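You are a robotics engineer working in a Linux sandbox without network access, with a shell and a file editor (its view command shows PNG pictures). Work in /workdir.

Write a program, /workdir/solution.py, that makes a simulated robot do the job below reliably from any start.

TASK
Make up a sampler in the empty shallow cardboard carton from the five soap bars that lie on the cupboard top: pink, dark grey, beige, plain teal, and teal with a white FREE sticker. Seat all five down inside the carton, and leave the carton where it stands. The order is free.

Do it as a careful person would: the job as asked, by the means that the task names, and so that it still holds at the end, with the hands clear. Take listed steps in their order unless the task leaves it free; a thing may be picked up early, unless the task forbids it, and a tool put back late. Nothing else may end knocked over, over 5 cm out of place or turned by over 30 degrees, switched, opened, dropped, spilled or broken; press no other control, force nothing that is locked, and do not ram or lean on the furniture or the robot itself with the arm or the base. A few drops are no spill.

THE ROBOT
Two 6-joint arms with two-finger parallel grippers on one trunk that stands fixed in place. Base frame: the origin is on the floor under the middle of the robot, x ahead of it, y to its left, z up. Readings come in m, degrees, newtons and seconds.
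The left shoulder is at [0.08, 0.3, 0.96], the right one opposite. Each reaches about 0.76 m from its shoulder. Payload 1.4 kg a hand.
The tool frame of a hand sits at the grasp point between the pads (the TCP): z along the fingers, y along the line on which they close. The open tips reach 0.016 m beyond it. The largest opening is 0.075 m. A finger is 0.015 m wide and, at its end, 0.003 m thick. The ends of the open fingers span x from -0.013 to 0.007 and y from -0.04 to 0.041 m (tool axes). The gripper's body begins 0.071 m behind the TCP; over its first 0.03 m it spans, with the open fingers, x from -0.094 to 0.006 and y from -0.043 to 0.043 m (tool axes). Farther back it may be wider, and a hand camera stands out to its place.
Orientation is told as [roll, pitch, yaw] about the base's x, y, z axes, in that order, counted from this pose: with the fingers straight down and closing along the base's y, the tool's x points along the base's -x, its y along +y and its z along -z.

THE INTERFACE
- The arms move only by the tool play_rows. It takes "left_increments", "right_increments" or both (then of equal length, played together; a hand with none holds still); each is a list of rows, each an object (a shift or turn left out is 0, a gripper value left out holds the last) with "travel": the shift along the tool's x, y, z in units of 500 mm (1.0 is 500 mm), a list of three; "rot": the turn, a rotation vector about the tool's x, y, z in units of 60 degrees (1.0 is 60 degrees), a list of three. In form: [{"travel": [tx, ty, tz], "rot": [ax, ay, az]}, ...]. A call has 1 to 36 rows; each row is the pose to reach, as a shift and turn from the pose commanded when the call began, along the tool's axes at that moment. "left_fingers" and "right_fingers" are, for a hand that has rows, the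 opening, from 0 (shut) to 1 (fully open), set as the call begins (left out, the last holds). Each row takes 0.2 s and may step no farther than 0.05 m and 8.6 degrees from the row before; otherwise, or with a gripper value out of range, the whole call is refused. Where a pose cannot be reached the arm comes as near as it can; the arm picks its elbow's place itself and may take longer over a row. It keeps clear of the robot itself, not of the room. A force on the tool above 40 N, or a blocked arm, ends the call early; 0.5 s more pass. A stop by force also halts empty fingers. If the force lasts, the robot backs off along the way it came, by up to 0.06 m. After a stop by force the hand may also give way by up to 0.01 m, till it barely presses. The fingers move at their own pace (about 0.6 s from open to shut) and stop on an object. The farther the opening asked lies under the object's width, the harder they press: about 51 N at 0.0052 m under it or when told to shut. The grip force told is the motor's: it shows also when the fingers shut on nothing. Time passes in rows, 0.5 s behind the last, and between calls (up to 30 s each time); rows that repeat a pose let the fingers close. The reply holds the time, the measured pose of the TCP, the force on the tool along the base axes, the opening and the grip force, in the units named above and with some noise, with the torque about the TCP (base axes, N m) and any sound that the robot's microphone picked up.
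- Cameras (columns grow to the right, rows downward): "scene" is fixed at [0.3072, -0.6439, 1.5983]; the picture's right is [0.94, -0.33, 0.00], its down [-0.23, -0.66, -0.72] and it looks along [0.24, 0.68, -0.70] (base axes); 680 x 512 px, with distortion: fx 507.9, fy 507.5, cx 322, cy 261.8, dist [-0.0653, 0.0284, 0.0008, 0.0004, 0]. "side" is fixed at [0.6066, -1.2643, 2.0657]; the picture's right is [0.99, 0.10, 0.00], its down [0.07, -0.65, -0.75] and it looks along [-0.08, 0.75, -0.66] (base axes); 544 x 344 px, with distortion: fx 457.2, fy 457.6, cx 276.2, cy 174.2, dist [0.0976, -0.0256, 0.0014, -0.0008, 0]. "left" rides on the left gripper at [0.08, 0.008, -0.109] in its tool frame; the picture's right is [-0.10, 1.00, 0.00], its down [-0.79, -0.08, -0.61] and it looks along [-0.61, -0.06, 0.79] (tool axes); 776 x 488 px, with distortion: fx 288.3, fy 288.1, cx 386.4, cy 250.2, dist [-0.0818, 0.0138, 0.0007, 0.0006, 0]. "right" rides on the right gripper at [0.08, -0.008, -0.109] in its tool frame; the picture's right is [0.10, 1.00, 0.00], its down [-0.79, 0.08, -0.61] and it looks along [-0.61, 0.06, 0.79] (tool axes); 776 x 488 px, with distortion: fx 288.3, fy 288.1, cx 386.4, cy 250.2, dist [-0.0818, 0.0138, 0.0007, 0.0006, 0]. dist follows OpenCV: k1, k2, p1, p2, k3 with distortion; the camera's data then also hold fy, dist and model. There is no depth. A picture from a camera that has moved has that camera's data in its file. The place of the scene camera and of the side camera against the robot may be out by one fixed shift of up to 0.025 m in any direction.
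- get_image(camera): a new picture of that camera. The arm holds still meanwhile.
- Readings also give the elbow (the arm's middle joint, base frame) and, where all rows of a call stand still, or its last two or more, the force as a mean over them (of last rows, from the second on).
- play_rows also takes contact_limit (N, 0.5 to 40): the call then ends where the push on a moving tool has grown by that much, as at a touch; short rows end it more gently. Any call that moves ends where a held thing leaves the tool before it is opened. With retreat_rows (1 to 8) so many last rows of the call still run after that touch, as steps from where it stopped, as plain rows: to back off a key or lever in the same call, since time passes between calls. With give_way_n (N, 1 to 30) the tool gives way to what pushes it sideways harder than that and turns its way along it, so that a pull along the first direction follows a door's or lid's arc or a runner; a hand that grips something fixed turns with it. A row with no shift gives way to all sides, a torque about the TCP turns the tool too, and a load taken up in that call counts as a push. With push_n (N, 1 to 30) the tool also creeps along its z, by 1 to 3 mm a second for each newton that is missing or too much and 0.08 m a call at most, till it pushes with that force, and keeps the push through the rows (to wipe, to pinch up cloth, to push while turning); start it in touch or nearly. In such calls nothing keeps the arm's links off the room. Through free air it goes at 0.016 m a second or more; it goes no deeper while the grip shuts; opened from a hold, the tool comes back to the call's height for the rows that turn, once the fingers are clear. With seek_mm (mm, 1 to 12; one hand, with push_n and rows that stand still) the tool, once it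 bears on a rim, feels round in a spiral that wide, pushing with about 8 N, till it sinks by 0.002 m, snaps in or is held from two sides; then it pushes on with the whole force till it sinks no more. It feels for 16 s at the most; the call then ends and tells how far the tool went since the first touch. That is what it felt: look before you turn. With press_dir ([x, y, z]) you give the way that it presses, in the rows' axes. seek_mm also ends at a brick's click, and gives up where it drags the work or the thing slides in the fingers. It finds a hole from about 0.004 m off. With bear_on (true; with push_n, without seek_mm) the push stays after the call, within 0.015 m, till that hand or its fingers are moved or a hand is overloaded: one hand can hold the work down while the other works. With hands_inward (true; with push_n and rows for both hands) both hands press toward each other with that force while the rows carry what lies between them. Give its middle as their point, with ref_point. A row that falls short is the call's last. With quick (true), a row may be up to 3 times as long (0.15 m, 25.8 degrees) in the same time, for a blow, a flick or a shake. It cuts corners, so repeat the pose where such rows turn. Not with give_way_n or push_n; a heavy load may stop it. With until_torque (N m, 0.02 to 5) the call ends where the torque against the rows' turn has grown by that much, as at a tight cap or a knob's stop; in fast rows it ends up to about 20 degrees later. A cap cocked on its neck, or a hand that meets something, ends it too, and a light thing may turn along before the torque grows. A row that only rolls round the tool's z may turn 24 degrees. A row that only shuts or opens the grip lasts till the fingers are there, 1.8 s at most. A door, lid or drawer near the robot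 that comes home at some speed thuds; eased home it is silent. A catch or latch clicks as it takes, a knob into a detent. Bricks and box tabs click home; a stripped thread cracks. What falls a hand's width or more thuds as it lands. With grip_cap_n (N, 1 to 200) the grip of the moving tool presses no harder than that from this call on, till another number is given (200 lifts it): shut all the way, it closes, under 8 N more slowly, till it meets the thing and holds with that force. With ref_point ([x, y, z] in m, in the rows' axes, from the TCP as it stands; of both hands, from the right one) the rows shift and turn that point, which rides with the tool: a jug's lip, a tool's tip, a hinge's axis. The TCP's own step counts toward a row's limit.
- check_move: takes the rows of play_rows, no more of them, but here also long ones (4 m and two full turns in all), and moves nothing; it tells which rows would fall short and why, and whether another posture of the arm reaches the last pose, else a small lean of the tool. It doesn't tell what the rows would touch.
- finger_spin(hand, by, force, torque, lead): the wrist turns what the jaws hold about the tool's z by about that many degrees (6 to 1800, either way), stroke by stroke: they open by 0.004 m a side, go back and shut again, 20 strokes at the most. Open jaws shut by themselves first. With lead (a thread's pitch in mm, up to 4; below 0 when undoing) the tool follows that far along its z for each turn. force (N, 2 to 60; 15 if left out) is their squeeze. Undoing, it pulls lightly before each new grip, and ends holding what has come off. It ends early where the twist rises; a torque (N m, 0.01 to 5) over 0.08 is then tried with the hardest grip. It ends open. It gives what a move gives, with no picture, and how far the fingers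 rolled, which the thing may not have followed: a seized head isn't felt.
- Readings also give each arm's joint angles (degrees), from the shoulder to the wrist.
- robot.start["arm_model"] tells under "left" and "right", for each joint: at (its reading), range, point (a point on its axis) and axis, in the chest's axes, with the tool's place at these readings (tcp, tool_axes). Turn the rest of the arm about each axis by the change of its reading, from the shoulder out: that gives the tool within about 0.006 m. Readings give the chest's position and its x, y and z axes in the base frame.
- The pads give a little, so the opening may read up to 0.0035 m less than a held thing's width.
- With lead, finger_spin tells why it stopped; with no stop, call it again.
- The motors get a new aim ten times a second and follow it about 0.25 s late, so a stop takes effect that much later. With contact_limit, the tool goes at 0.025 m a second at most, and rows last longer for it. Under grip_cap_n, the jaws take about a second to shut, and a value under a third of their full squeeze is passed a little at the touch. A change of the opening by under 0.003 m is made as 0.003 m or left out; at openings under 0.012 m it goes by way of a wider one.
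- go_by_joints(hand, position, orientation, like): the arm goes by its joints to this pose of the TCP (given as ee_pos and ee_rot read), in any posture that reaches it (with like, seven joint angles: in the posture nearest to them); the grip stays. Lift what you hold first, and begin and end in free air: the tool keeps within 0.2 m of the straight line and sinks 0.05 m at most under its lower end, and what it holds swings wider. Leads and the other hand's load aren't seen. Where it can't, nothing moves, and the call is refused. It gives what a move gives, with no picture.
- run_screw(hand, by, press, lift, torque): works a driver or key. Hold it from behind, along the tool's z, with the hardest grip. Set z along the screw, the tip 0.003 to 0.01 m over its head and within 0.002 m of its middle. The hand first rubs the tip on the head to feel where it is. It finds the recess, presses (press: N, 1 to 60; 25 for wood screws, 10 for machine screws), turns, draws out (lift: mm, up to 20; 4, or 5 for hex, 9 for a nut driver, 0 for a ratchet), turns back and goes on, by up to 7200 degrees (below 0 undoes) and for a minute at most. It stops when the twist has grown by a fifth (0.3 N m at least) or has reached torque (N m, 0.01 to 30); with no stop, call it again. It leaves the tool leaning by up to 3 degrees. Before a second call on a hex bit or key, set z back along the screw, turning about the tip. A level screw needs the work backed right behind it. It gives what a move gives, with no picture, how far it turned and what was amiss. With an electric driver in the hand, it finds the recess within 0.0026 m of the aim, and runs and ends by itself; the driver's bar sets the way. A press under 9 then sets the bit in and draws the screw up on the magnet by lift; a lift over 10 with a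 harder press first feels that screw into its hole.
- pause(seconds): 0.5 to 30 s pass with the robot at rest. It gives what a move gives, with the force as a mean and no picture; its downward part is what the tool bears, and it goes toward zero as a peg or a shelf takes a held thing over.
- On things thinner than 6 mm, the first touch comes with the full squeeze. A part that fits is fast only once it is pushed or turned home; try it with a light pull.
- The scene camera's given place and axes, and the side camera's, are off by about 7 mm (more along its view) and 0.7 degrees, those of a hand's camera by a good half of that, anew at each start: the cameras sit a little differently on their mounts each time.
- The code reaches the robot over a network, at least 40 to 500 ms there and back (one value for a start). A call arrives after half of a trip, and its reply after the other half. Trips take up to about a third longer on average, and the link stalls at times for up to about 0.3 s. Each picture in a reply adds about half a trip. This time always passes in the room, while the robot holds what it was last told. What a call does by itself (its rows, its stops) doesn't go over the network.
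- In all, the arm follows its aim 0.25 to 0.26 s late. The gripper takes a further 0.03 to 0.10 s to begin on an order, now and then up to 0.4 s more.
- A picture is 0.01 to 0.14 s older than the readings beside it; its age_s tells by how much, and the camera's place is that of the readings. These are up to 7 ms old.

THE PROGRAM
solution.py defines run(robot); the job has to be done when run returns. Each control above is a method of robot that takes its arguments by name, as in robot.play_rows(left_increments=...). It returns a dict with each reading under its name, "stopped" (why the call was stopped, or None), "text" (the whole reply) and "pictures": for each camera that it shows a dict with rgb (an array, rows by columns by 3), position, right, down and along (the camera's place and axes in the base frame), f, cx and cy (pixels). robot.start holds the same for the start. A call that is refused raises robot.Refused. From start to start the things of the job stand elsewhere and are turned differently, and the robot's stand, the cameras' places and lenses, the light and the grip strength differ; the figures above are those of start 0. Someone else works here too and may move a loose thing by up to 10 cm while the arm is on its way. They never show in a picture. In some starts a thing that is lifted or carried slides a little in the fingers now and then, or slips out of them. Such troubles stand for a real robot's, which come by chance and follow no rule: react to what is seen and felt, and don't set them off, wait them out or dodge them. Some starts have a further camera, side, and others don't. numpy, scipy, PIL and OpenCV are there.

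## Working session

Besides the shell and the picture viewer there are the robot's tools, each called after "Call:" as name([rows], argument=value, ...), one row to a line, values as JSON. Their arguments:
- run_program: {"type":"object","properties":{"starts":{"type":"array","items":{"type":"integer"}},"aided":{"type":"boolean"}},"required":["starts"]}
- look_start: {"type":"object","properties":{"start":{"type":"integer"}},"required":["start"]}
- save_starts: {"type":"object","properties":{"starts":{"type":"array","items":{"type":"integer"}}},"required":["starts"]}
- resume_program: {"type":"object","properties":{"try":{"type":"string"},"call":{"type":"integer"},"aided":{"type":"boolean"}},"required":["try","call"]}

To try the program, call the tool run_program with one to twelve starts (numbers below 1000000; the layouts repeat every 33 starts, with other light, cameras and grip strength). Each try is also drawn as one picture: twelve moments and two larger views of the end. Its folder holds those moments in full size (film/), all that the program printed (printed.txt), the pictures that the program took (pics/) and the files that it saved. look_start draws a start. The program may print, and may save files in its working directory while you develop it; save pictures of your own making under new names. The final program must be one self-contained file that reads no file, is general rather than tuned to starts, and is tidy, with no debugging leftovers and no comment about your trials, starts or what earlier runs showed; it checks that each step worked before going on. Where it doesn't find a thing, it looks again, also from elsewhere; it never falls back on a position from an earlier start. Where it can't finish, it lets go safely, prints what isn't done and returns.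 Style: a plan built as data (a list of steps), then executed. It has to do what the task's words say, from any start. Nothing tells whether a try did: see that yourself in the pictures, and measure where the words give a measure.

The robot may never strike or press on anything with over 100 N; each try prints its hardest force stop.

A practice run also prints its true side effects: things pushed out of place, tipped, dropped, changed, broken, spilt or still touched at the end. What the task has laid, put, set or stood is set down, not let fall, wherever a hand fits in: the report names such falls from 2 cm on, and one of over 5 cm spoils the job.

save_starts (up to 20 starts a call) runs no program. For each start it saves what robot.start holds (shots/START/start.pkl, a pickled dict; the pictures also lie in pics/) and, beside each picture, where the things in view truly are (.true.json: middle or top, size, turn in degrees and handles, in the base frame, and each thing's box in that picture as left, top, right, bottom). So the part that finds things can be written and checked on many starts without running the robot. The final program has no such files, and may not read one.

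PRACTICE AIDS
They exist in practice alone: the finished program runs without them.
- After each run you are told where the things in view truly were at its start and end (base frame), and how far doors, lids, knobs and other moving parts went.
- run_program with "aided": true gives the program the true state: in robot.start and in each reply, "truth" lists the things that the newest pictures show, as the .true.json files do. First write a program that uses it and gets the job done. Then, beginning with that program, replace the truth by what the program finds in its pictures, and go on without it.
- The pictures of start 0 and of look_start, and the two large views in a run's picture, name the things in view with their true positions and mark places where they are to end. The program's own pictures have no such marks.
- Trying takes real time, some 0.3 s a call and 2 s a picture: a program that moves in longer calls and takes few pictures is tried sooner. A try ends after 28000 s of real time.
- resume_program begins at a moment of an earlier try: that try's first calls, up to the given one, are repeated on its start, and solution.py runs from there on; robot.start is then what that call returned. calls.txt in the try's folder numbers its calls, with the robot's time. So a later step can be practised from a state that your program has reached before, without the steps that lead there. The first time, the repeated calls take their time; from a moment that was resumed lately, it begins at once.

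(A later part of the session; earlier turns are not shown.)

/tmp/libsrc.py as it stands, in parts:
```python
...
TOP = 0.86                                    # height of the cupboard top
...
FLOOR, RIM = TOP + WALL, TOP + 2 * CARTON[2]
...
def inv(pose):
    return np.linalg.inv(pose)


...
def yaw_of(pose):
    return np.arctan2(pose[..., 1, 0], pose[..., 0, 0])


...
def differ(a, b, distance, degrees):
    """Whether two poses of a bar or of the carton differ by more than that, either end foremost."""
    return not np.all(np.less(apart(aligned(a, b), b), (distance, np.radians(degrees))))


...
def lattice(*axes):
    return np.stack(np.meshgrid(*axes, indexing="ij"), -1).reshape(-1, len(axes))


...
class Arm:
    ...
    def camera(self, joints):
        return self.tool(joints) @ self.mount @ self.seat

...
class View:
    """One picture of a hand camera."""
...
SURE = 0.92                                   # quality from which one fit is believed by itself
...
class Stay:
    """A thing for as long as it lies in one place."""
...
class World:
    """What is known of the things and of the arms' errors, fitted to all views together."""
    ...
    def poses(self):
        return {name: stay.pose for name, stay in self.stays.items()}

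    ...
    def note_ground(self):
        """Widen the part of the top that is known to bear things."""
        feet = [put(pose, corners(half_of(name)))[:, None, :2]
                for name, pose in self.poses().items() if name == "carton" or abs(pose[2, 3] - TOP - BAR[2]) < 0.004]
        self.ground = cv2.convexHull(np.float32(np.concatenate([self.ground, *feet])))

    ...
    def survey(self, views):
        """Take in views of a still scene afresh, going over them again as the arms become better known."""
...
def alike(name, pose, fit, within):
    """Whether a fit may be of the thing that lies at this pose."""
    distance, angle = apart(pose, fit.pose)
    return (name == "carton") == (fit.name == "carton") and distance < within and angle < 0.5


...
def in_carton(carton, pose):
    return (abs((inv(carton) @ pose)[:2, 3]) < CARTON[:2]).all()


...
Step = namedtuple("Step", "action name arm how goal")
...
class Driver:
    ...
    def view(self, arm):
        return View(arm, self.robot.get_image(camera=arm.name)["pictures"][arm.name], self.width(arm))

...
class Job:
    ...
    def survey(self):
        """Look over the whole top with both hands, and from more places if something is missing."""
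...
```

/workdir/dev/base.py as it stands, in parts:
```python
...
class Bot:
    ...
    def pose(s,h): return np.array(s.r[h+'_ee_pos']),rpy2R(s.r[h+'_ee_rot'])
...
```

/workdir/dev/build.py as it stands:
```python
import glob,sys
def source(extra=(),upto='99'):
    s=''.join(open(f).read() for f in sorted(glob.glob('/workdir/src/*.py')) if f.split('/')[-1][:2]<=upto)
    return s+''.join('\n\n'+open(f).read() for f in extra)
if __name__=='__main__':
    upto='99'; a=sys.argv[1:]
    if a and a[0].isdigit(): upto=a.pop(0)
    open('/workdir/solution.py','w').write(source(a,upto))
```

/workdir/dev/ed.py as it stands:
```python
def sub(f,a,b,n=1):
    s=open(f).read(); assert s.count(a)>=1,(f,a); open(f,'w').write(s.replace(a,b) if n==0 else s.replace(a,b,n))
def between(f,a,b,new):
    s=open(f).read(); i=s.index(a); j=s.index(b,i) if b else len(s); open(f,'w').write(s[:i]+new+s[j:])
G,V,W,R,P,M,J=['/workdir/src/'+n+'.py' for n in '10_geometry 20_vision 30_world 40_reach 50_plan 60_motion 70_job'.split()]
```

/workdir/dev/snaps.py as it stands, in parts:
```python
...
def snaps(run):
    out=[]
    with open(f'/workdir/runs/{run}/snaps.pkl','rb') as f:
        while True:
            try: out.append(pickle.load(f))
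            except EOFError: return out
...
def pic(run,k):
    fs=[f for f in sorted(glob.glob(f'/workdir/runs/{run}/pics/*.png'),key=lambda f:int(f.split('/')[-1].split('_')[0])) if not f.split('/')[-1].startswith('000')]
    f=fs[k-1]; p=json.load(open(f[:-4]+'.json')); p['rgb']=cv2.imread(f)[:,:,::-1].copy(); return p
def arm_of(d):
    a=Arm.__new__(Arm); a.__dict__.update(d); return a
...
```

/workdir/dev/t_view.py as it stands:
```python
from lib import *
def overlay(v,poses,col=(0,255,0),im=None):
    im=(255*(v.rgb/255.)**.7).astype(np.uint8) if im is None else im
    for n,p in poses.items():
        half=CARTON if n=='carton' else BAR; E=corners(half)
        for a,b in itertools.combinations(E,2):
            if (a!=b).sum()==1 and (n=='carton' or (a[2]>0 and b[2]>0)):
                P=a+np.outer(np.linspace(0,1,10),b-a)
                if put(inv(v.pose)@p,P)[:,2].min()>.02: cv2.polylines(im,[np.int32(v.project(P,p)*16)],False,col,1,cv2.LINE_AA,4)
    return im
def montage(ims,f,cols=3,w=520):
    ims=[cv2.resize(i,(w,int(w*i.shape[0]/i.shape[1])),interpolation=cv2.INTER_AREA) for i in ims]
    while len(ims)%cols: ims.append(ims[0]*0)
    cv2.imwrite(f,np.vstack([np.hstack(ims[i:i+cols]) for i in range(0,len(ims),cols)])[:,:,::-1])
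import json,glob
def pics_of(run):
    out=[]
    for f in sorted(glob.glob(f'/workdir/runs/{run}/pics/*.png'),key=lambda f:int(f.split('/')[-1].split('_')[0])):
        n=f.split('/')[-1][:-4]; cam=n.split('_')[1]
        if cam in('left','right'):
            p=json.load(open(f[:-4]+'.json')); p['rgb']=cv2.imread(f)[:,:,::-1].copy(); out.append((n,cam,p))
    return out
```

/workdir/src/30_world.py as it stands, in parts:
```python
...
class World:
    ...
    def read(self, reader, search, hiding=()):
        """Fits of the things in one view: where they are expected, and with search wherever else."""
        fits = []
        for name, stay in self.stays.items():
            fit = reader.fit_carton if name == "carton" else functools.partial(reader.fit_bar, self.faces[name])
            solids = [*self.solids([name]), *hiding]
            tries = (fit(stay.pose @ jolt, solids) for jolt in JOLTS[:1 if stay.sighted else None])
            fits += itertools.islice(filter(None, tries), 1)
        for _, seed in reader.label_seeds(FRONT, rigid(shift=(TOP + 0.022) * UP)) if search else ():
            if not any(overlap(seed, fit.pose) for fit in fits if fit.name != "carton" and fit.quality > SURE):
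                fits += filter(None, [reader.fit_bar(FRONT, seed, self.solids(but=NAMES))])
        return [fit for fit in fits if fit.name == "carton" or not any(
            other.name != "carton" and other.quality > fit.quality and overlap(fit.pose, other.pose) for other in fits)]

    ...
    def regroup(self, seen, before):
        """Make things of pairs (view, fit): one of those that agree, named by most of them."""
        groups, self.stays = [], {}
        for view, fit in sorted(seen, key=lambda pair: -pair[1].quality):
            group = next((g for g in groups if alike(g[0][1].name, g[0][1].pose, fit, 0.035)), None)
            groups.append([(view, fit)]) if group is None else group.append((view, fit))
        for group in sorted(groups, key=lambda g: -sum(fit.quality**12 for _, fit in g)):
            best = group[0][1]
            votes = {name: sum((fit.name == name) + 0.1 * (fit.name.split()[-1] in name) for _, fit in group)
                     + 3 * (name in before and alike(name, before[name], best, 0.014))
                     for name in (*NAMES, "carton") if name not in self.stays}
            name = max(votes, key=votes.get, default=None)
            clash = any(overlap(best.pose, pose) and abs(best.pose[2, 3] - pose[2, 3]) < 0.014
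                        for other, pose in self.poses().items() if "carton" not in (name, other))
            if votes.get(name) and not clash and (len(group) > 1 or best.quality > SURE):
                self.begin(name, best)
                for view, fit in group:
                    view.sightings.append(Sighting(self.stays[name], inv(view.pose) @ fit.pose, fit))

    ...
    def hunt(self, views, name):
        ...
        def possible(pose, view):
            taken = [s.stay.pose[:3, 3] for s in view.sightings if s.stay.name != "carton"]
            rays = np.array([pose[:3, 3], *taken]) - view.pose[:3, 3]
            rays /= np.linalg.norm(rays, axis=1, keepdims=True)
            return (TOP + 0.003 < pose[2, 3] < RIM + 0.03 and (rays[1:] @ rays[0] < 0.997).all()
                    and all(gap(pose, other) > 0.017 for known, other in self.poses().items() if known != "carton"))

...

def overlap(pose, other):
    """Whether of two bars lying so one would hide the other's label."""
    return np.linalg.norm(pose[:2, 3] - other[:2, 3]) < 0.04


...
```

Call:
run_program(starts=[34,38,43], aided=true)

```text
start 34: the program ran to its end; ended at 571 s after 331 calls; force stops 0; side effects: none; picture: runs/027_start34/film.png
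truly, at the start (base frame, m): soap bar middle [0.512, 0.26, 0.87], turned -177.0 degrees; soap carton middle [0.556, 0.073, 0.891], turned 22.0 degrees; soap bar middle [0.549, -0.297, 0.87], turned 13.0 degrees; soap bar middle [0.518, 0.374, 0.87], turned -15.0 degrees; soap bar middle [0.681, 0.368, 0.87], turned -26.0 degrees; stickered soap bar middle [0.527, -0.132, 0.87], turned 12.0 degrees; right cupboard door middle [0.431, -0.374, 0.67], turned to 0.0 degrees (shut 0.0, open 108.0); kitchen scale tare button middle [0.514, -0.515, 0.879], slid to -0.0 (shut 0.0, open 0.002); kitchen scale middle [0.6, -0.46, 0.869], turned -90.0 degrees; rubber stamp middle [0.802, -0.3, 0.899], turned -90.0 degrees
truly, at the end (base frame, m): soap bar middle [0.488, 0.042, 0.874], turned 97.0 degrees; soap carton middle [0.556, 0.073, 0.891], turned 22.0 degrees; soap bar middle [0.591, 0.089, 0.895], turned 83.0 degrees; soap bar middle [0.647, 0.101, 0.874], turned -71.0 degrees; soap bar middle [0.571, 0.087, 0.874], turned -68.0 degrees; stickered soap bar middle [0.509, 0.056, 0.895], turned 82.0 degrees; kitchen scale tare button middle [0.514, -0.515, 0.879], slid to -0.0 (shut 0.0, open 0.002); kitchen scale middle [0.6, -0.46, 0.869], turned -90.0 degrees
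truly, parts that move: right cupboard door turns from 0 (shut) to 108 (open) degrees: 0 at the start, 0 to 0 on the way, 0 at the end; kitchen scale tare button slides from 0 (shut) to 2 (open) mm: -0 at the start, -0 to -0 on the way, -0 at the end; left cupboard door turns from 0 (shut) to 108 (open) degrees: 0 at the start, 0 to 0 on the way, 0 at the end
Planning anew: injected drop.
Planning anew: injected drop.
All five bars are seated in the carton.

start 38: the program ran to its end; ended at 1087 s after 534 calls; force stops 0; side effects: none; picture: runs/027_start38/film.png
truly, at the start (base frame, m): soap bar middle [0.522, 0.295, 0.87], turned -82.0 degrees; soap carton middle [0.615, 0.079, 0.891], turned -93.0 degrees; soap bar middle [0.518, -0.272, 0.87], turned -63.0 degrees; soap bar middle [0.515, 0.411, 0.87], turned -14.0 degrees; soap bar middle [0.688, 0.297, 0.87], turned 87.0 degrees; stickered soap bar middle [0.53, -0.15, 0.87], turned 0.0 degrees; right cupboard door middle [0.431, -0.374, 0.67], turned to 0.0 degrees (shut 0.0, open 108.0); kitchen scale tare button middle [0.514, -0.515, 0.879], slid to -0.0 (shut 0.0, open 0.002); kitchen scale middle [0.6, -0.46, 0.869], turned -90.0 degrees; rubber stamp middle [0.802, -0.3, 0.899], turned -90.0 degrees
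truly, at the end (base frame, m): soap bar middle [0.618, 0.003, 0.874], turned -3.0 degrees; soap carton middle [0.614, 0.082, 0.891], turned -94.0 degrees; soap bar middle [0.612, 0.022, 0.895], turned 11.0 degrees; soap bar middle [0.608, 0.089, 0.874], turned -4.0 degrees; soap bar middle [0.616, 0.144, 0.895], turned -169.0 degrees; stickered soap bar middle [0.625, 0.164, 0.874], turned -7.0 degrees; kitchen scale tare button middle [0.514, -0.515, 0.879], slid to -0.0 (shut 0.0, open 0.002); kitchen scale middle [0.6, -0.46, 0.869], turned -90.0 degrees
truly, parts that move: right cupboard door turns from 0 (shut) to 108 (open) degrees: 0 at the start, 0 to 0 on the way, 0 at the end; kitchen scale tare button slides from 0 (shut) to 2 (open) mm: -0 at the start, -0 to -0 on the way, -0 at the end; left cupboard door turns from 0 (shut) to 108 (open) degrees: 0 at the start, 0 to 0 on the way, 0 at the end
Planning anew: injected drop.
Planning anew: injected drop.
Planning anew: the left arm was stopped: stopped in row 3 (left hand): the held thing left the tool; the commanded pose is now the measured one.
Planning anew: the right arm was stopped: stopped in row 3 (right hand): the held thing left the tool; the commanded pose is now the measured one.
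All five bars are seated in the carton.

start 43: the program ran to its end; ended at 583 s after 333 calls; force stops 0; side effects: none; picture: runs/027_start43/film.png
truly, at the start (base frame, m): soap bar middle [0.47, 0.27, 0.87], turned 0.0 degrees; soap carton middle [0.504, 0.089, 0.891], turned 151.0 degrees; soap bar middle [0.428, -0.273, 0.87], turned -101.0 degrees; soap bar middle [0.474, 0.366, 0.87], turned -170.0 degrees; soap bar middle [0.692, 0.328, 0.87], turned -171.0 degrees; stickered soap bar middle [0.46, -0.106, 0.87], turned -6.0 degrees; right cupboard door middle [0.381, -0.374, 0.67], turned to 0.0 degrees (shut 0.0, open 108.0); kitchen scale tare button middle [0.464, -0.515, 0.879], slid to -0.0 (shut 0.0, open 0.002); kitchen scale middle [0.55, -0.46, 0.869], turned -90.0 degrees; rubber stamp middle [0.752, -0.3, 0.899], turned -90.0 degrees
truly, at the end (base frame, m): soap bar middle [0.449, 0.119, 0.895], turned 76.0 degrees; soap carton middle [0.504, 0.089, 0.891], turned 151.0 degrees; soap bar middle [0.504, 0.1, 0.874], turned -116.0 degrees; soap bar middle [0.576, 0.048, 0.874], turned 61.0 degrees; soap bar middle [0.562, 0.076, 0.895], turned 152.0 degrees; stickered soap bar middle [0.427, 0.125, 0.874], turned 61.0 degrees; kitchen scale tare button middle [0.464, -0.515, 0.879], slid to -0.0 (shut 0.0, open 0.002); kitchen scale middle [0.55, -0.46, 0.869], turned -90.0 degrees; right cupboard door middle [0.381, -0.374, 0.67], turned to 0.0 degrees (shut 0.0, open 108.0)
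truly, parts that move: right cupboard door turns from 0 (shut) to 108 (open) degrees: 0 at the start, 0 to 0 on the way, 0 at the end; kitchen scale tare button slides from 0 (shut) to 2 (open) mm: -0 at the start, -0 to -0 on the way, -0 at the end; left cupboard door turns from 0 (shut) to 108 (open) degrees: 0 at the start, 0 to 0 on the way, 0 at the end
Planning anew: injected drop.
Planning anew: injected drop.
All five bars are seated in the carton.
```

```bash
cd /workdir; for s in 34 38 43; do echo == $s; grep -E 'STEP|DROP|HUNT|SURVEY|TROUBLE|END|Error' runs/027_start$s/log.txt | cut -c1-200 | grep -A7 -E 'DROP' | head -50; done
```

```text
== 34
DROP plain teal by -6
  TROUBLE #75 Trouble injected drop w 0.0745
SURVEY #102 21s tcbspd tcbp tcbp tcb tcbp tcbspd tcbsd cs csd cb tcbsd tcbspd t(579,84,874|-67) c(554,76,890|22) b(645,104,874|-71) s(525,-130,871|12) p(510,264,870|-177) d(547,-293,871|13)
STEP #102 t=233 c:pla:L(37,35)>T(190,186,138)
STEP #137 t=289 c:pla:L(37,0)>0(18,7,90)
STEP #167 t=325 c:pin:L(46,0)>0(-74,0,75)
STEP #196 t=361 c:dar:R(46,35)>1(34,0,60)
STEP #228 t=402 c:sti:R(46,0)>1(-60,0,60)
DROP stickered teal by 24
  TROUBLE #243 Trouble injected drop w 0.0745
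SURVEY #270 22s cds cds cd cdb cds cds cds c c cb cd cdsb c(555,76,889|22) d(590,92,895|83) s(503,53,895|79) b(645,104,874|-71) t(569,90,873|-67) p(487,45,873|97)
STEP #270 t=478 c:sti:R(37,0)>T(-133,-287,158)
STEP #302 t=521 c:sti:R(46,18)>1(-52,0,60)
END #331 t=555
== 38
DROP pink by -3
  TROUBLE #76 Trouble injected drop w 0.0750
SURVEY #103 21s csptb cspb csptb cspt csptb csptd cspd cd cd cs cspd cspd c(624,78,890|87) s(632,66,874|-12) p(642,153,874|-1) t(698,295,870|86) d(525,-272,870|-63) b(526,410,871|-15)
STEP #103 t=224 c:pin:L(37,18)>T(199,66,73)
STEP #140 t=284 s:sti:L([5,-32],[-2,39])>0(27,0,90)
STEP #160 t=308 s:sti:L([4,-32],[0,39])>0(63,2,88)
STEP #179 t=330 s:sti:L([8,-32],[-1,29])>0(88,4,92)
STEP #200 t=358 c:pin:L(46,0)>0(-76,-7,90)
--
DROP plain teal by 15
  TROUBLE #298 Trouble injected drop w 0.0750
SURVEY #325 21s cp cp cp cpb cpb cpdb cpdb cd cd cpb cpdb cpdb c(623,82,889|86) p(626,3,874|-3) d(526,-271,870|-63) b(617,88,874|-4) s(633,164,874|-7)
SURVEY #355 42s cp cp cp cpb cpb cpdb cpdb cd cd cpb cpdb cpdb cpd c cp cpdb cpdb cpd cpbt cp cd c c cpb cpb cpb c(622,82,889|86) p(626,3,874|-3) d(525,-271,870|-63) b(617,88,874|-4) t(624,142,895|-15
STEP #355 t=648 c:pla:L(46,0)>T(242,-51,74)
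STEP #387 t=720 c:pla:L(46,0)>1(62,0,105)
  TROUBLE #400 Trouble the left arm was stopped: stopped in row 3 (left hand): the held thing left the tool; the commanded pose is no w 0.0000
SURVEY #429 22s cbpt cbps cbpst cbpst cbpst cbpstd cbpsd cd cd cbp cbpsd cbpsd c(623,82,889|86) b(617,89,874|-4) p(626,3,874|-3) s(634,164,874|-7) t(682,321,870|161) d(526,-271,870|-63)
== 43
DROP dark grey by -13
  TROUBLE #77 Trouble injected drop w 0.0746
SURVEY #105 20s btscdp bcdp btscp btc btcdp btscd btscd sc sc c bc bscd b(581,48,874|61) t(697,329,870|-171) s(465,-105,871|-6) c(509,90,890|151) d(499,85,874|-119) p(475,271,871|0)
STEP #105 t=254 c:dar:R(46,0)>T(-113,268,29)
STEP #143 t=310 c:dar:R(46,0)>0(0,-7,90)
STEP #172 t=346 c:sti:R(37,0)>0(82,7,90)
STEP #200 t=380 c:pla:L(46,0)>1(-57,-17,0)
DROP plain teal by 20
  TROUBLE #219 Trouble injected drop w 0.0749
SURVEY #246 23s tcpsd tcpsd tcps tc tcpd tcsd tcd c c c tc tcsd t(584,81,895|151) c(509,90,889|151) p(475,271,871|-0) s(433,126,874|61) d(509,102,874|-116) b(581,49,874|61)
STEP #246 t=468 c:pla:L(26,18)>T(-49,213,169)
STEP #274 t=520 c:pla:L(37,0)>1(-57,-17,180)
STEP #303 t=554 c:pin:L(0,0)>1(62,0,105)
END #333 t=596
```

```bash
cd /workdir/dev; sed -n '/DROP plain/,/STEP #387/p' ../runs/027_start38/log.txt | cut -c1-300; cat t20.py | head -30; cat t22.py | head -30
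```

```text
DROP plain teal by 15
  TROUBLE #298 Trouble injected drop w 0.0750
SURVEY #325 21s cp cp cp cpb cpb cpdb cpdb cd cd cpb cpdb cpdb c(623,82,889|86) p(626,3,874|-3) d(526,-271,870|-63) b(617,88,874|-4) s(633,164,874|-7)
SURVEY #355 42s cp cp cp cpb cpb cpdb cpdb cd cd cpb cpdb cpdb cpd c cp cpdb cpdb cpd cpbt cp cd c c cpb cpb cpb c(622,82,889|86) p(626,3,874|-3) d(525,-271,870|-63) b(617,88,874|-4) t(624,142,895|-154) s(633,164,874|-7)
PLAN #355 2s c:pla:L(46,0)>T(242,-51,74) c:pla:L(46,0)>1(62,0,105) c:dar:R(46,18)>1(-52,0,120)
STEP #355 t=648 c:pla:L(46,0)>T(242,-51,74)
  look #359 c1.6 b2.6 t1.4 p1.2 wob 2.0
  look #363 c1.2 t1.2 wob 2.4
  down #368 cost 0.0 lean 46 slack 0.34 0,-2,1 -1,0,0 1,1,3 0,0,-3 0,0,-3 F [ 7.4 -1.6  0. ]
  up w 0.0604 -3,0,-3 0,0,-5 0,0,-1 
  look #375 c1.8 wob 2.6 held None
  look #378 c2.4 wob 3.1 held None
  down #382 cost 0.1 lean 46 slack 0.22 0,0,-4 1,0,2 -1,0,0 0,0,0 F [-7.  -0.2 -1.6]
  release aim (243,-52,-19|74) believed (241,-51,-17|74)
  up w 0.0665 4,-1,6 1,0,5 
  look #387 c2.8 p1.2 b1.6 t+ wob 1.6
  done True (242,-49,-20|74) carton (623,82,890|86)
STEP #387 t=720 c:pla:L(46,0)>1(62,0,105)
from t17 import *
def setup(run,k,seed=0):
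    name,V_,sv,miss=drop_views(run,k); t=miss[-1] if len(miss)==1 else [m for m in miss if m['centre'][2]<.88][0]
    ct=[x for y in snaps(run) if y['kind']=='truth' for x in y['truth'] if x['name']=='soap carton'][-1]
    c=np.array(t['centre'])+(sv['after']['carton'][:3,3]-ct['centre'])*(1,1,0)
    w=World(list({id(v.arm):v.arm for v in V_}.values())); w.stays={n:Stay(n,p,True) for n,p in sv['after'].items() if n!=name}
    w.fallen[name]=c+np.random.default_rng(seed).normal(0,.03,3)
    return w,name,V_,c,t
if __name__=='__main__':
  for run,k in [CASES[int(i)] for i in sys.argv[1:]]:
    w,name,V_,c,t=setup(run,k); o=Reader.fit_bar; out=[]
    def spy(s,face,pose,solids):
        f=o(s,face,pose,solids)
        if f: out.append('  v%d %s q%.2f %s off %s tilt %.0f yaw %.0f'%(V_.index(s.view),face,f.quality,f.name,((f.pose[:3,3]-c)*1000).round(),np.degrees(np.arccos(f.pose[2,2])),np.degrees(yaw_of(f.pose))))
        return f
    Reader.fit_bar=spy; t0=time.time(); f=w.hunt(V_,name); Reader.fit_bar=o
    print(run,k,name,t['centre'],'%.0fs'%(time.time()-t0),f and (f.face,f.quality,(f.pose[:3,3]-c)*1000)); print('\n'.join(list(dict.fromkeys(out))[:22]))
from t20 import *
import builtins
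for run,k in [CASES[int(i)] for i in sys.argv[1:]]:
    w,name,V_,c,t=setup(run,k)
    for v in V_: v.sightings=[Sighting(st,np.eye(4),f) for f in w.read(Reader(v),False) for n,st in w.stays.items() if alike(n,st.pose,f,.014)]
    def max(*a,**k):
        if a and isinstance(a[0],list) and a[0] and isinstance(a[0][0],tuple):
            for s,f in sorted(a[0],key=lambda x:-x[0])[:30:2]: print('  %.2f %s q%.2f %s off %s tilt %.0f yaw %.0f'%(s,f.face,f.quality,f.name,((f.pose[:3,3]-c)*1000).round(),np.degrees(np.arccos(f.pose[2,2])),np.degrees(yaw_of(f.pose))))
        return builtins.max(*a,**k)
    World.hunt.__globals__['max']=max
    t0=time.time(); f=w.hunt(V_,name); print(run,k,name,t['centre'],'%.0fs'%(time.time()-t0),f and (f.face,f.quality,(f.pose[:3,3]-c)*1000))
```

```bash
cd /workdir/dev; cat t17.py | head -30; cat > t24.py <<'E'
from snaps import *
def survey_views(run,call,n=12):
    S=snaps(run); sv=[x for x in S if x['kind']=='survey' and x['call']==call][0]; arms=[arm_of(a) for a in sv['arms']]; n=len(sv['poses'])
    Vs=[]
    for i in range(n):
        p=pic(run,sv['pic']-n+1+i); a=arms[int(np.linalg.norm(np.array(p['position'])-sv['poses'][i][:3,3])>1 or 0)]
        a=min(arms,key=lambda a:np.linalg.norm(View(a,p,.075).pose-sv['poses'][i])); v=View(a,p,.075); v.pose=sv['poses'][i]; Vs.append(v)
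    return Vs,sv
if __name__=='__main__':
    Vs,sv=survey_views(sys.argv[1],int(sys.argv[2]))
    montage([overlay(v,sv['after']) for v in Vs[:12]],'/workdir/view/a.png',4,480)
E
python3 t24.py 027_start38 325
```

```text
from snaps import *
def drop_views(run,k=0):
    S=snaps(run); d=[x for x in S if x['kind']=='drop'][k]; sv=[x for x in S if x['kind']=='survey' and x['pic']==d['last']][0]
    arms=[arm_of(a) for a in sv['arms']]; n=d['last']-d['first']; out=[]
    for i in range(n):
        p=pic(run,d['first']+1+i); arm=arms[int(i>=6) if i<12 else int(i>=17)]; v=View(arm,p,OPEN); v.pose=sv['poses'][i]; out.append(v)
    tr=[t for x in S if x['kind']=='truth' and d['first']<=x['pic']<=d['last'] for t in x['truth'] if 'bar' in t['name']]
    T={tuple(t['centre']):t for t in tr}
    miss=[t for t in T.values() if min(np.linalg.norm(p[:3,3]-t['centre']) for n,p in sv['after'].items() if n!='carton')>.02]
    return d['name'],out,sv,miss
CASES=[('020_start13',0),('020_start13',1),('020_start14',0),('020_start18',1),('020_start34',0)]
if __name__=='__main__':
  ims=[]
  for run,k in CASES:
    name,V_,sv,miss=drop_views(run,k); t=miss[-1] if len(miss)==1 else [m for m in miss if m['centre'][2]<.88][0]; print(run,name,t)
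    c=np.array(t['centre'])+(sv['after']['carton'][:3,3]-[x for y in snaps(run) if y['kind']=='truth' for x in y['truth'] if x['name']=='soap carton'][-1]['centre'])
    cr=[]
    for v in V_:
        u=v.project(c[None])[0]; dist=np.linalg.norm(v.pose[:3,3]-c); r=int(288*.08/dist*1.1)
        if 40<u[0]<736 and 20<u[1]<300 and (inv(v.pose)@np.r_[c,1])[2]>.1:
            cr.append((dist,cv2.resize(cv2.getRectSubPix(v.rgb,(2*r,2*r),tuple(map(float,u))),(220,220),interpolation=cv2.INTER_CUBIC)))
    cr=[c for _,c in sorted(cr,key=lambda x:x[0])][:7]; ims+=cr+[np.zeros((220,220,3),np.uint8)]*(7-len(cr))
  montage(ims,'/workdir/view/a.png',7,220)
```

View /workdir/view/a.png

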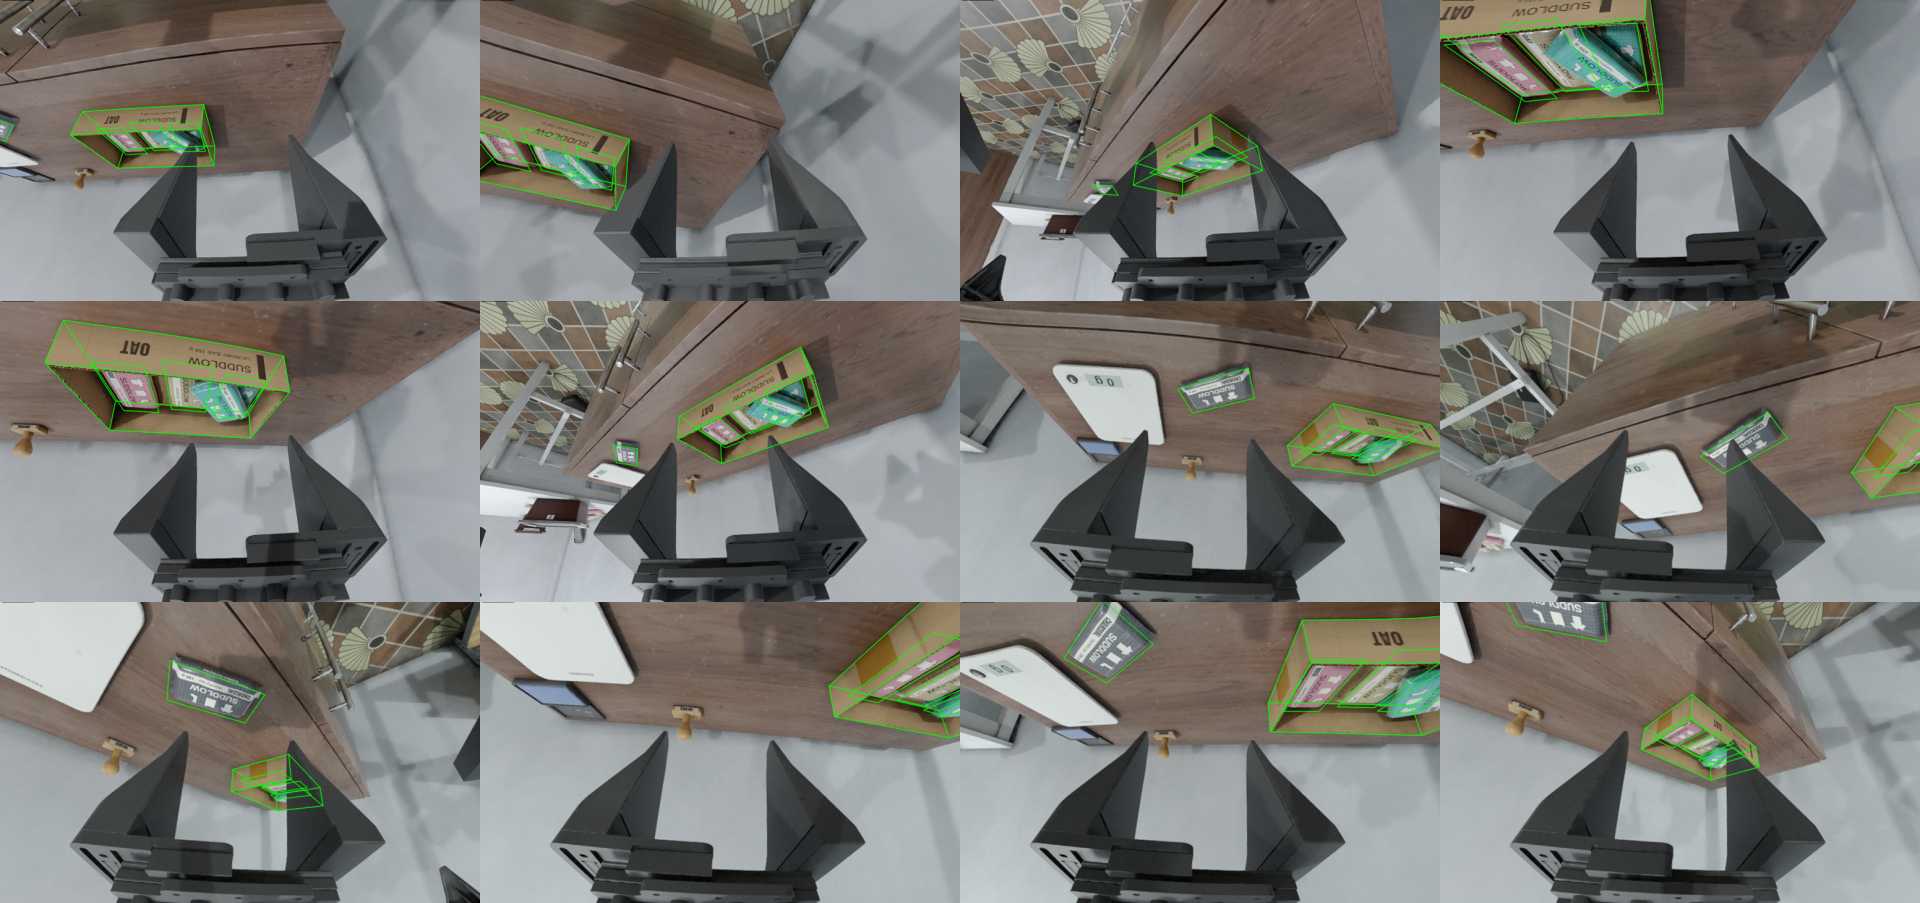

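```bash
cd /workdir/dev; cat > t25.py <<'E'
from t24 import *
def pp(p): return '(%.0f,%.0f,%.0f|%.0f t%.0f)'%(*(p[:3,3]*1000),np.degrees(yaw_of(p)),np.degrees(np.arccos(min(p[2,2],1))))
Vs,sv=survey_views(sys.argv[1],int(sys.argv[2])); name=sys.argv[3]
w=World(list({id(v.arm):v.arm for v in Vs}.values())); w.stays={n:Stay(n,p,True) for n,p in sv['before'].items()}; w.note_ground()
w.astray[name]=np.array(eval(sys.argv[4]))
o=World.regroup
def rg(s,seen,before):
    for v,f in seen:
        if f.name!='carton' and in_carton(sv['after']['carton'],f.pose): print('   v%d'%Vs.index(v),f.name,'%.2f'%f.quality,pp(f.pose))
    o(s,seen,before); print('REGROUP',{n:pp(p) for n,p in s.poses().items()})
World.regroup=rg
w.survey(Vs); print({n:pp(p) for n,p in w.poses().items()})
E
python3 t25.py 027_start38 325 "plain teal" "(.62,.14,.897)"
```

```text
   v0 pink 0.95 (628,-0,870|-3 t0)
   v0 plain teal 0.89 (644,129,879|-151 t3)
   v1 plain teal 0.96 (635,138,885|-151 t2)
   v1 pink 0.96 (625,6,872|-3 t0)
   v2 pink 0.95 (626,-2,873|-3 t0)
   v2 plain teal 0.94 (635,127,888|-151 t2)
   v2 stickered teal 0.81 (684,113,872|-151 t4)
   v3 pink 0.94 (628,0,873|-3 t0)
   v3 plain teal 0.98 (625,140,895|-154 t1)
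   v4 pink 0.96 (627,1,872|-3 t1)
   v4 plain teal 0.98 (626,141,893|-154 t1)
   v5 pink 0.95 (629,0,871|-3 t1)
   v5 plain teal 0.98 (631,140,889|-153 t2)
   v6 pink 0.88 (629,8,870|-5 t1)
   v6 plain teal 0.96 (653,184,875|-158 t5)
   v6 beige 0.87 (622,96,868|-7 t1)
   v9 beige 0.89 (615,85,876|-4 t1)
   v9 pink 0.90 (629,9,870|-6 t2)
   v10 pink 0.94 (625,3,874|-3 t1)
   v10 beige 0.85 (621,92,870|-5 t0)
   v10 plain teal 0.94 (637,156,886|-155 t3)
   v11 pink 0.92 (631,7,868|-5 t2)
   v11 beige 0.88 (620,92,870|-4 t1)
   v11 plain teal 0.94 (647,170,876|-155 t3)
REGROUP {'carton': '(623,79,890|86 t0)', 'pink': '(627,1,872|-3 t1)', 'plain teal': '(626,141,893|-154 t1)', 'dark grey': '(524,-269,873|-63 t1)', 'stickered teal': '(653,184,875|-158 t5)', 'beige': '(615,85,876|-4 t1)'}
   v0 pink 0.95 (633,-1,871|-3 t1)
   v0 plain teal 0.89 (648,130,881|-153 t2)
   v1 pink 0.95 (629,3,874|-3 t0)
   v1 plain teal 0.96 (639,136,888|-151 t2)
   v1 stickered teal 0.83 (685,135,875|-150 t6)
   v2 pink 0.95 (630,1,873|-3 t0)
   v2 plain teal 0.94 (639,130,888|-151 t2)
   v3 pink 0.94 (630,2,873|-3 t0)
   v3 beige 0.86 (619,90,875|-4 t1)
   v3 plain teal 0.98 (628,142,895|-153 t0)
   v4 pink 0.94 (632,2,872|-3 t1)
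   v4 beige 0.89 (620,89,875|-4 t2)
   v4 plain teal 0.98 (630,142,894|-154 t1)
   v5 pink 0.95 (632,1,872|-3 t0)
   v5 beige 0.86 (619,89,874|-4 t1)
   v5 plain teal 0.98 (634,140,890|-153 t2)
   v6 pink 0.87 (634,8,870|-5 t1)
   v6 beige 0.90 (623,92,872|-4 t1)
   v6 plain teal 0.96 (657,185,876|-158 t5)
   v9 beige 0.89 (618,84,877|-5 t1)
   v9 pink 0.89 (633,9,870|-6 t2)
   v10 pink 0.94 (628,2,875|-3 t1)
   v10 beige 0.90 (622,90,873|-4 t1)
   v10 plain teal 0.94 (641,156,887|-155 t3)
   v11 pink 0.93 (634,6,870|-4 t1)
   v11 beige 0.91 (623,92,872|-4 t1)
   v11 plain teal 0.94 (652,172,877|-155 t4)
REGROUP {'carton': '(626,83,890|86 t0)', 'pink': '(629,3,874|-3 t0)', 'plain teal': '(630,142,894|-154 t1)', 'dark grey': '(527,-269,873|-63 t1)', 'beige': '(623,92,872|-4 t1)', 'stickered teal': '(657,185,876|-158 t5)'}
   v0 pink 0.95 (634,0,871|-3 t1)
   v1 pink 0.95 (630,4,874|-3 t0)
   v2 pink 0.95 (631,2,873|-3 t0)
   v3 pink 0.94 (631,3,873|-3 t0)
   v3 beige 0.86 (620,91,876|-4 t2)
   v4 pink 0.95 (633,3,872|-3 t1)
   v4 beige 0.89 (621,90,875|-4 t2)
   v5 pink 0.95 (633,2,872|-3 t0)
   v5 beige 0.86 (620,90,875|-4 t1)
   v6 pink 0.87 (635,9,871|-5 t1)
   v6 beige 0.90 (624,93,872|-3 t1)
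   v9 pink 0.88 (632,7,872|-4 t1)
   v9 beige 0.89 (619,85,877|-4 t1)
   v10 pink 0.94 (629,3,875|-3 t1)
   v10 beige 0.91 (624,92,872|-4 t1)
   v11 pink 0.94 (635,7,870|-4 t1)
   v11 beige 0.92 (624,92,872|-3 t2)
REGROUP {'carton': '(626,83,891|86 t0)', 'pink': '(630,4,874|-3 t0)', 'dark grey': '(528,-268,873|-63 t1)', 'beige': '(624,92,872|-3 t2)'}
{'carton': '(625,80,890|86 t0)', 'pink': '(629,1,874|-4 t0)', 'dark grey': '(527,-273,871|-63 t1)', 'beige': '(620,86,874|-4 t1)', 'stickered teal': '(636,162,875|-7 t0)'}
```

```bash
cd /workdir/dev; python3 - <<'E'
from ed import *
sub(W,'''            group = next((g for g in groups if alike(g[0][1].name, g[0][1].pose, fit, 0.035)), None)
''','''            group = next((group for group in groups if agree(view, fit, group[0][1])), None)
''')
sub(W,'''        groups, self.stays = [], {}
''','''        def agree(view, fit, best):
            ranged_amiss = fit.name == best.name and sight_gap(view, fit.pose, best.pose) < 0.028
            return alike(best.name, best.pose, fit, 0.1 if ranged_amiss else 0.035)

        groups, self.stays = [], {}
''')
sub(W,'''            if votes.get(name) and not clash and (len(group) > 1 or best.quality > SURE):''','''            if votes.get(name) and not clash and (len(group) > 1 or best.quality > SURE and votes[name] >= 1):''')
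sub(W,'''            taken = [s.stay.pose[:3, 3] for s in view.sightings if s.stay.name != "carton"]
            rays = np.array([pose[:3, 3], *taken]) - view.pose[:3, 3]
            rays /= np.linalg.norm(rays, axis=1, keepdims=True)
            return (TOP + 0.003 < pose[2, 3] < RIM + 0.03 and (rays[1:] @ rays[0] < 0.997).all()
                    and all(''','''            taken = [s.stay.pose for s in view.sightings if s.stay.name != "carton"]
            return (TOP + 0.003 < pose[2, 3] < RIM + 0.03 and all(sight_gap(view, pose, bar) > 0.02 for bar in taken)
                    and all(''')
sub(W,'''def overlap(pose, other):
    """Whether of two bars lying so one would hide the other's label."""
    return np.linalg.norm(pose[:2, 3] - other[:2, 3]) < 0.04
''','''def sight_gap(view, pose, other):
    """How far the nearer of two poses lies off the line of sight to the other."""
    rays = np.array([pose[:3, 3], other[:3, 3]]) - view.pose[:3, 3]
    return np.linalg.norm(np.cross(*rays)) / np.linalg.norm(rays, axis=1).max()


def overlap(pose, other):
    """Whether of two bars lying so one would hide the other's label."""
    return np.linalg.norm(pose[:2, 3] - other[:2, 3]) < 0.04
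''')
sub(W,'''        fits = []
        for name, stay in self.stays.items():
            fit = reader.fit_carton''','''        def hides(fit, pose):
            return fit.name != "carton" and (overlap(pose, fit.pose) or sight_gap(reader.view, pose, fit.pose) < 0.012)

        fits = []
        for name, stay in self.stays.items():
            fit = reader.fit_carton''')
sub(W,'''            if not any(overlap(seed, fit.pose) for fit in fits if fit.name != "carton" and fit.quality > SURE):''','''            if not any(fit.quality > SURE and hides(fit, seed) for fit in fits):''')
sub(W,'''        return [fit for fit in fits if fit.name == "carton" or not any(
            other.name != "carton" and other.quality > fit.quality and overlap(fit.pose, other.pose) for other in fits)]''','''        return [fit for fit in fits if fit.name == "carton"
                or not any(other.quality > fit.quality and hides(other, fit.pose) for other in fits)]''')
E
python3 t25.py 027_start38 325 "plain teal" "(.62,.14,.897)" | grep -v '^   v'; cat t_survey.py | head -40
```

```text
REGROUP {'carton': '(623,79,890|86 t0)', 'plain teal': '(626,141,893|-154 t1)', 'pink': '(627,1,872|-3 t1)', 'dark grey': '(524,-269,873|-63 t1)', 'beige': '(615,85,876|-4 t1)'}
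REGROUP {'carton': '(625,79,890|86 t0)', 'plain teal': '(627,139,894|-154 t0)', 'pink': '(628,-0,874|-3 t0)', 'dark grey': '(525,-272,873|-63 t1)', 'beige': '(622,88,871|-4 t1)'}
REGROUP {'carton': '(625,78,890|86 t0)', 'plain teal': '(628,138,894|-154 t0)', 'pink': '(628,-1,874|-3 t0)', 'dark grey': '(525,-273,873|-63 t1)', 'beige': '(622,88,872|-3 t2)'}
{'carton': '(625,79,890|86 t0)', 'plain teal': '(627,138,895|-154 t0)', 'pink': '(628,-1,874|-4 t0)', 'dark grey': '(526,-275,871|-63 t1)', 'beige': '(619,85,874|-4 t1)', 'stickered teal': '(636,161,874|-7 t0)'}
from lib import *
for run in sys.argv[1:]:
    L=pickle.load(open(f'../runs/{run}/log.pkl','rb')); s=int(run.split('start')[1]); st=pickle.load(open(f'../shots/{s}/start.pkl','rb'))
    arms={h:Arm(h,st) for h in('left','right')}; w=World(list(arms.values())); T=truth_poses(L[0]['truth'])
    V=[]
    for h in arms: V+=[View(arms[h],e['pic'],.075) for e in [e for e in L if e['cam']==h][-7:]]
    t=time.time(); w.survey(V); print(run,'%.1fs'%(time.time()-t),[''.join(s.stay.name[0] if s.stay.name!='plain teal' else 't' for s in v.sightings) for v in V])
    for n,p in w.poses().items(): print('  ',n,perr(p,T[n]) if n in T else p[:3,3],end='')
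    print()
    for a in w.arms: print('  ',np.degrees(a.zeros),unscrew(a.seat)[3:]*1000,np.round([np.linalg.norm(s.misfit(inv(v.pose)@s.stay.pose)) for v in V if v.arm is a for s in v.sightings],0))
```

```bash
cd /workdir/dev; cat > reg.py <<'E'
from t24 import *
def pp(p): return '(%.0f,%.0f,%.0f|%.0f t%.0f)'%(*(p[:3,3]*1000),np.degrees(yaw_of(p)),np.degrees(np.arccos(min(p[2,2],1))))
k,n=int(sys.argv[1]),int(sys.argv[2]); runs=sorted(r.split('/')[-1] for p in sys.argv[3:] for r in glob.glob('/workdir/runs/'+p)); i=0
for run in runs:
    try: S=snaps(run)
    except Exception as e: continue
    for sv in [x for x in S if x['kind']=='survey' and 'poses' in x and len(x['poses'])==12 and x['before']]:
        i+=1
        if i%n!=k: continue
        Vs,sv=survey_views(run,sv['call'])
        w=World(list({id(v.arm):v.arm for v in Vs}.values())); w.stays={m:Stay(m,p,True) for m,p in sv['before'].items()}; w.note_ground()
        for v in Vs: v.wobble=inv(v.arm.camera(v.joints))@v.pose
        w.survey(Vs); a,b=sv['after'],w.poses()
        d=[m+':'+(pp(a[m]) if m in a else '-')+'->'+(pp(b[m]) if m in b else '-') for m in {*a,*b} if m not in a or m not in b or differ(a[m],b[m],.012,5)]
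        print(run,sv['call'],'OK' if not d else d,flush=True)
E
export OMP_NUM_THREADS=1 OPENBLAS_NUM_THREADS=1
(python3 reg.py 0 2 '019_*' '021_*' '024_*' '025_*' '027_*' > /tmp/reg0.txt 2>&1 &) ; (python3 reg.py 1 2 '019_*' '021_*' '024_*' '025_*' '027_*' > /tmp/reg1.txt 2>&1 &) ; ls ../runs | tr '\n' ' '; awk 'length>120{print FILENAME":"FNR": "$0}' ../src/*.py; python3 -m pyflakes --version 2>/dev/null
```

```text
002_start0 003_start0 004_start12 004_start14 004_start7 004_start8 005_start0 006_start0 007_start0 007_start13 007_start14 008_start2 009_start0 009_start2 010_start0 011_start1 011_start10 011_start16 011_start17 011_start19 011_start3 011_start5 011_start7 012_start1 013_start1 014_start1 015_start1 016_start1 016_start3 016_start4 016_start5 016_start6 016_start7 017_start0 017_start16 017_start17 017_start3 017_start4 018_start16 018_start8 018_start9 019_start10 019_start11 019_start2 019_start49 020_start12 020_start13 020_start14 020_start15 020_start18 020_start19 020_start34 020_start40 021_start12 021_start13 021_start14 021_start15 021_start18 021_start19 022_start12 023_start18 024_start12 024_start14 024_start35 024_start41 025_start34 025_start38 025_start40 025_start43 026_start43 027_start34 027_start38 027_start43 ../src/30_world.py:14:          for heading in np.arange(sides) * 2 * np.pi / sides for offset in (np.arange(layers) - layers / 2 + 0.5) * 0.035]
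../src/40_reach.py:133:                      for roll, side, play, up in lattice(np.radians([0, -5, 5, -9, 9]), (-1, 1), (0.002, 0.0035), (0, 0.006))])
../src/50_plan.py:323:                     best, steps = costs[at] + making, [Step("shove", name, arm, strokes[at], inv(self.carton) @ ends[at])]
../src/50_plan.py:338:     return [list(zip(bars, slots)) for cost, bars, slots in sorted(ways) if cheapest_of[slots] == bars and cost < np.inf]
../src/70_job.py:148:         return foreseen.keys() == after.keys() and not any(differ(after[name], foreseen[name], 0.004, 4) for name in after)
```

```bash
cd /workdir/dev; python3 - <<'E'
from ed import *
sub(W,'''         for heading in np.arange(sides) * 2 * np.pi / sides for offset in (np.arange(layers) - layers / 2 + 0.5) * 0.035]''','''         for heading in np.arange(sides) * 2 * np.pi / sides
         for offset in (np.arange(layers) - layers / 2 + 0.5) * 0.035]''')
sub(R,'''                     for roll, side, play, up in lattice(np.radians([0, -5, 5, -9, 9]), (-1, 1), (0.002, 0.0035), (0, 0.006))])''','''                     for roll in np.radians([0, -5, 5, -9, 9])
                     for side, play, up in lattice((-1, 1), (0.002, 0.0035), (0, 0.006))])''')
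sub(P,'''                    best, steps = costs[at] + making, [Step("shove", name, arm, strokes[at], inv(self.carton) @ ends[at])]''','''                    best = costs[at] + making
                    steps = [Step("shove", name, arm, strokes[at], inv(self.carton) @ ends[at])]''')
sub(P,'''    return [list(zip(bars, slots)) for cost, bars, slots in sorted(ways) if cheapest_of[slots] == bars and cost < np.inf]''','''    return [list(zip(bars, slots)) for cost, bars, slots in sorted(ways)
            if cheapest_of[slots] == bars and cost < np.inf]''')
sub(J,'''        return foreseen.keys() == after.keys() and not any(differ(after[name], foreseen[name], 0.004, 4) for name in after)''','''        return foreseen.keys() == after.keys() and not any(differ(after[n], foreseen[n], 0.004, 4) for n in after)''')
E
awk 'length>120{print FILENAME":"FNR": "$0}' ../src/*.py; sleep 420; cat /tmp/reg0.txt /tmp/reg1.txt | cut -c1-250
```

```text
019_start10 224 OK
019_start11 145 OK
019_start49 391 OK
021_start13 69 OK
021_start18 208 OK
021_start19 70 OK
021_start19 154 OK
024_start12 143 OK
024_start12 264 OK
024_start14 234 ['stickered teal:(523,221,870|-173 t1)->-']
024_start35 199 OK
numpy/_core/fromnumeric.py:3860: RuntimeWarning: Mean of empty slice.
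  return _methods._mean(a, axis=axis, dtype=dtype,
numpy/_core/_methods.py:136: RuntimeWarning: invalid value encountered in divide
  ret = um.true_divide(
024_start35 394 OK
024_start41 169 ['stickered teal:(531,-245,871|-0 t1)->-']
025_start38 98 OK
025_start38 263 OK
025_start40 109 OK
025_start43 106 OK
025_start43 251 OK
025_start43 341 OK
027_start34 270 OK
027_start38 325 ['plain teal:-->(627,138,895|-154 t0)']
027_start38 503 OK
019_start10 182 OK
019_start11 103 OK
019_start49 180 OK
021_start12 69 OK
021_start13 170 OK
021_start18 257 OK
021_start19 112 OK
024_start12 72 OK
024_start12 193 ['beige:(570,0,874|-99 t1)->-']
024_start14 161 OK
024_start35 70 ['pink:(471,170,870|170 t0)->-']
024_start35 338 OK
024_start41 69 OK
025_start34 102 OK
025_start38 162 OK
numpy/_core/fromnumeric.py:3860: RuntimeWarning: Mean of empty slice.
  return _methods._mean(a, axis=axis, dtype=dtype,
numpy/_core/_methods.py:136: RuntimeWarning: invalid value encountered in divide
  ret = um.true_divide(
025_start38 335 OK
025_start40 272 OK
025_start43 211 OK
025_start43 292 OK
027_start34 102 OK
027_start38 103 OK
027_start38 429 OK
```

```bash
cd /workdir/dev; python3 build.py logx.py; cp -r ../src /tmp/src_v6
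```

```text
(no output)
```

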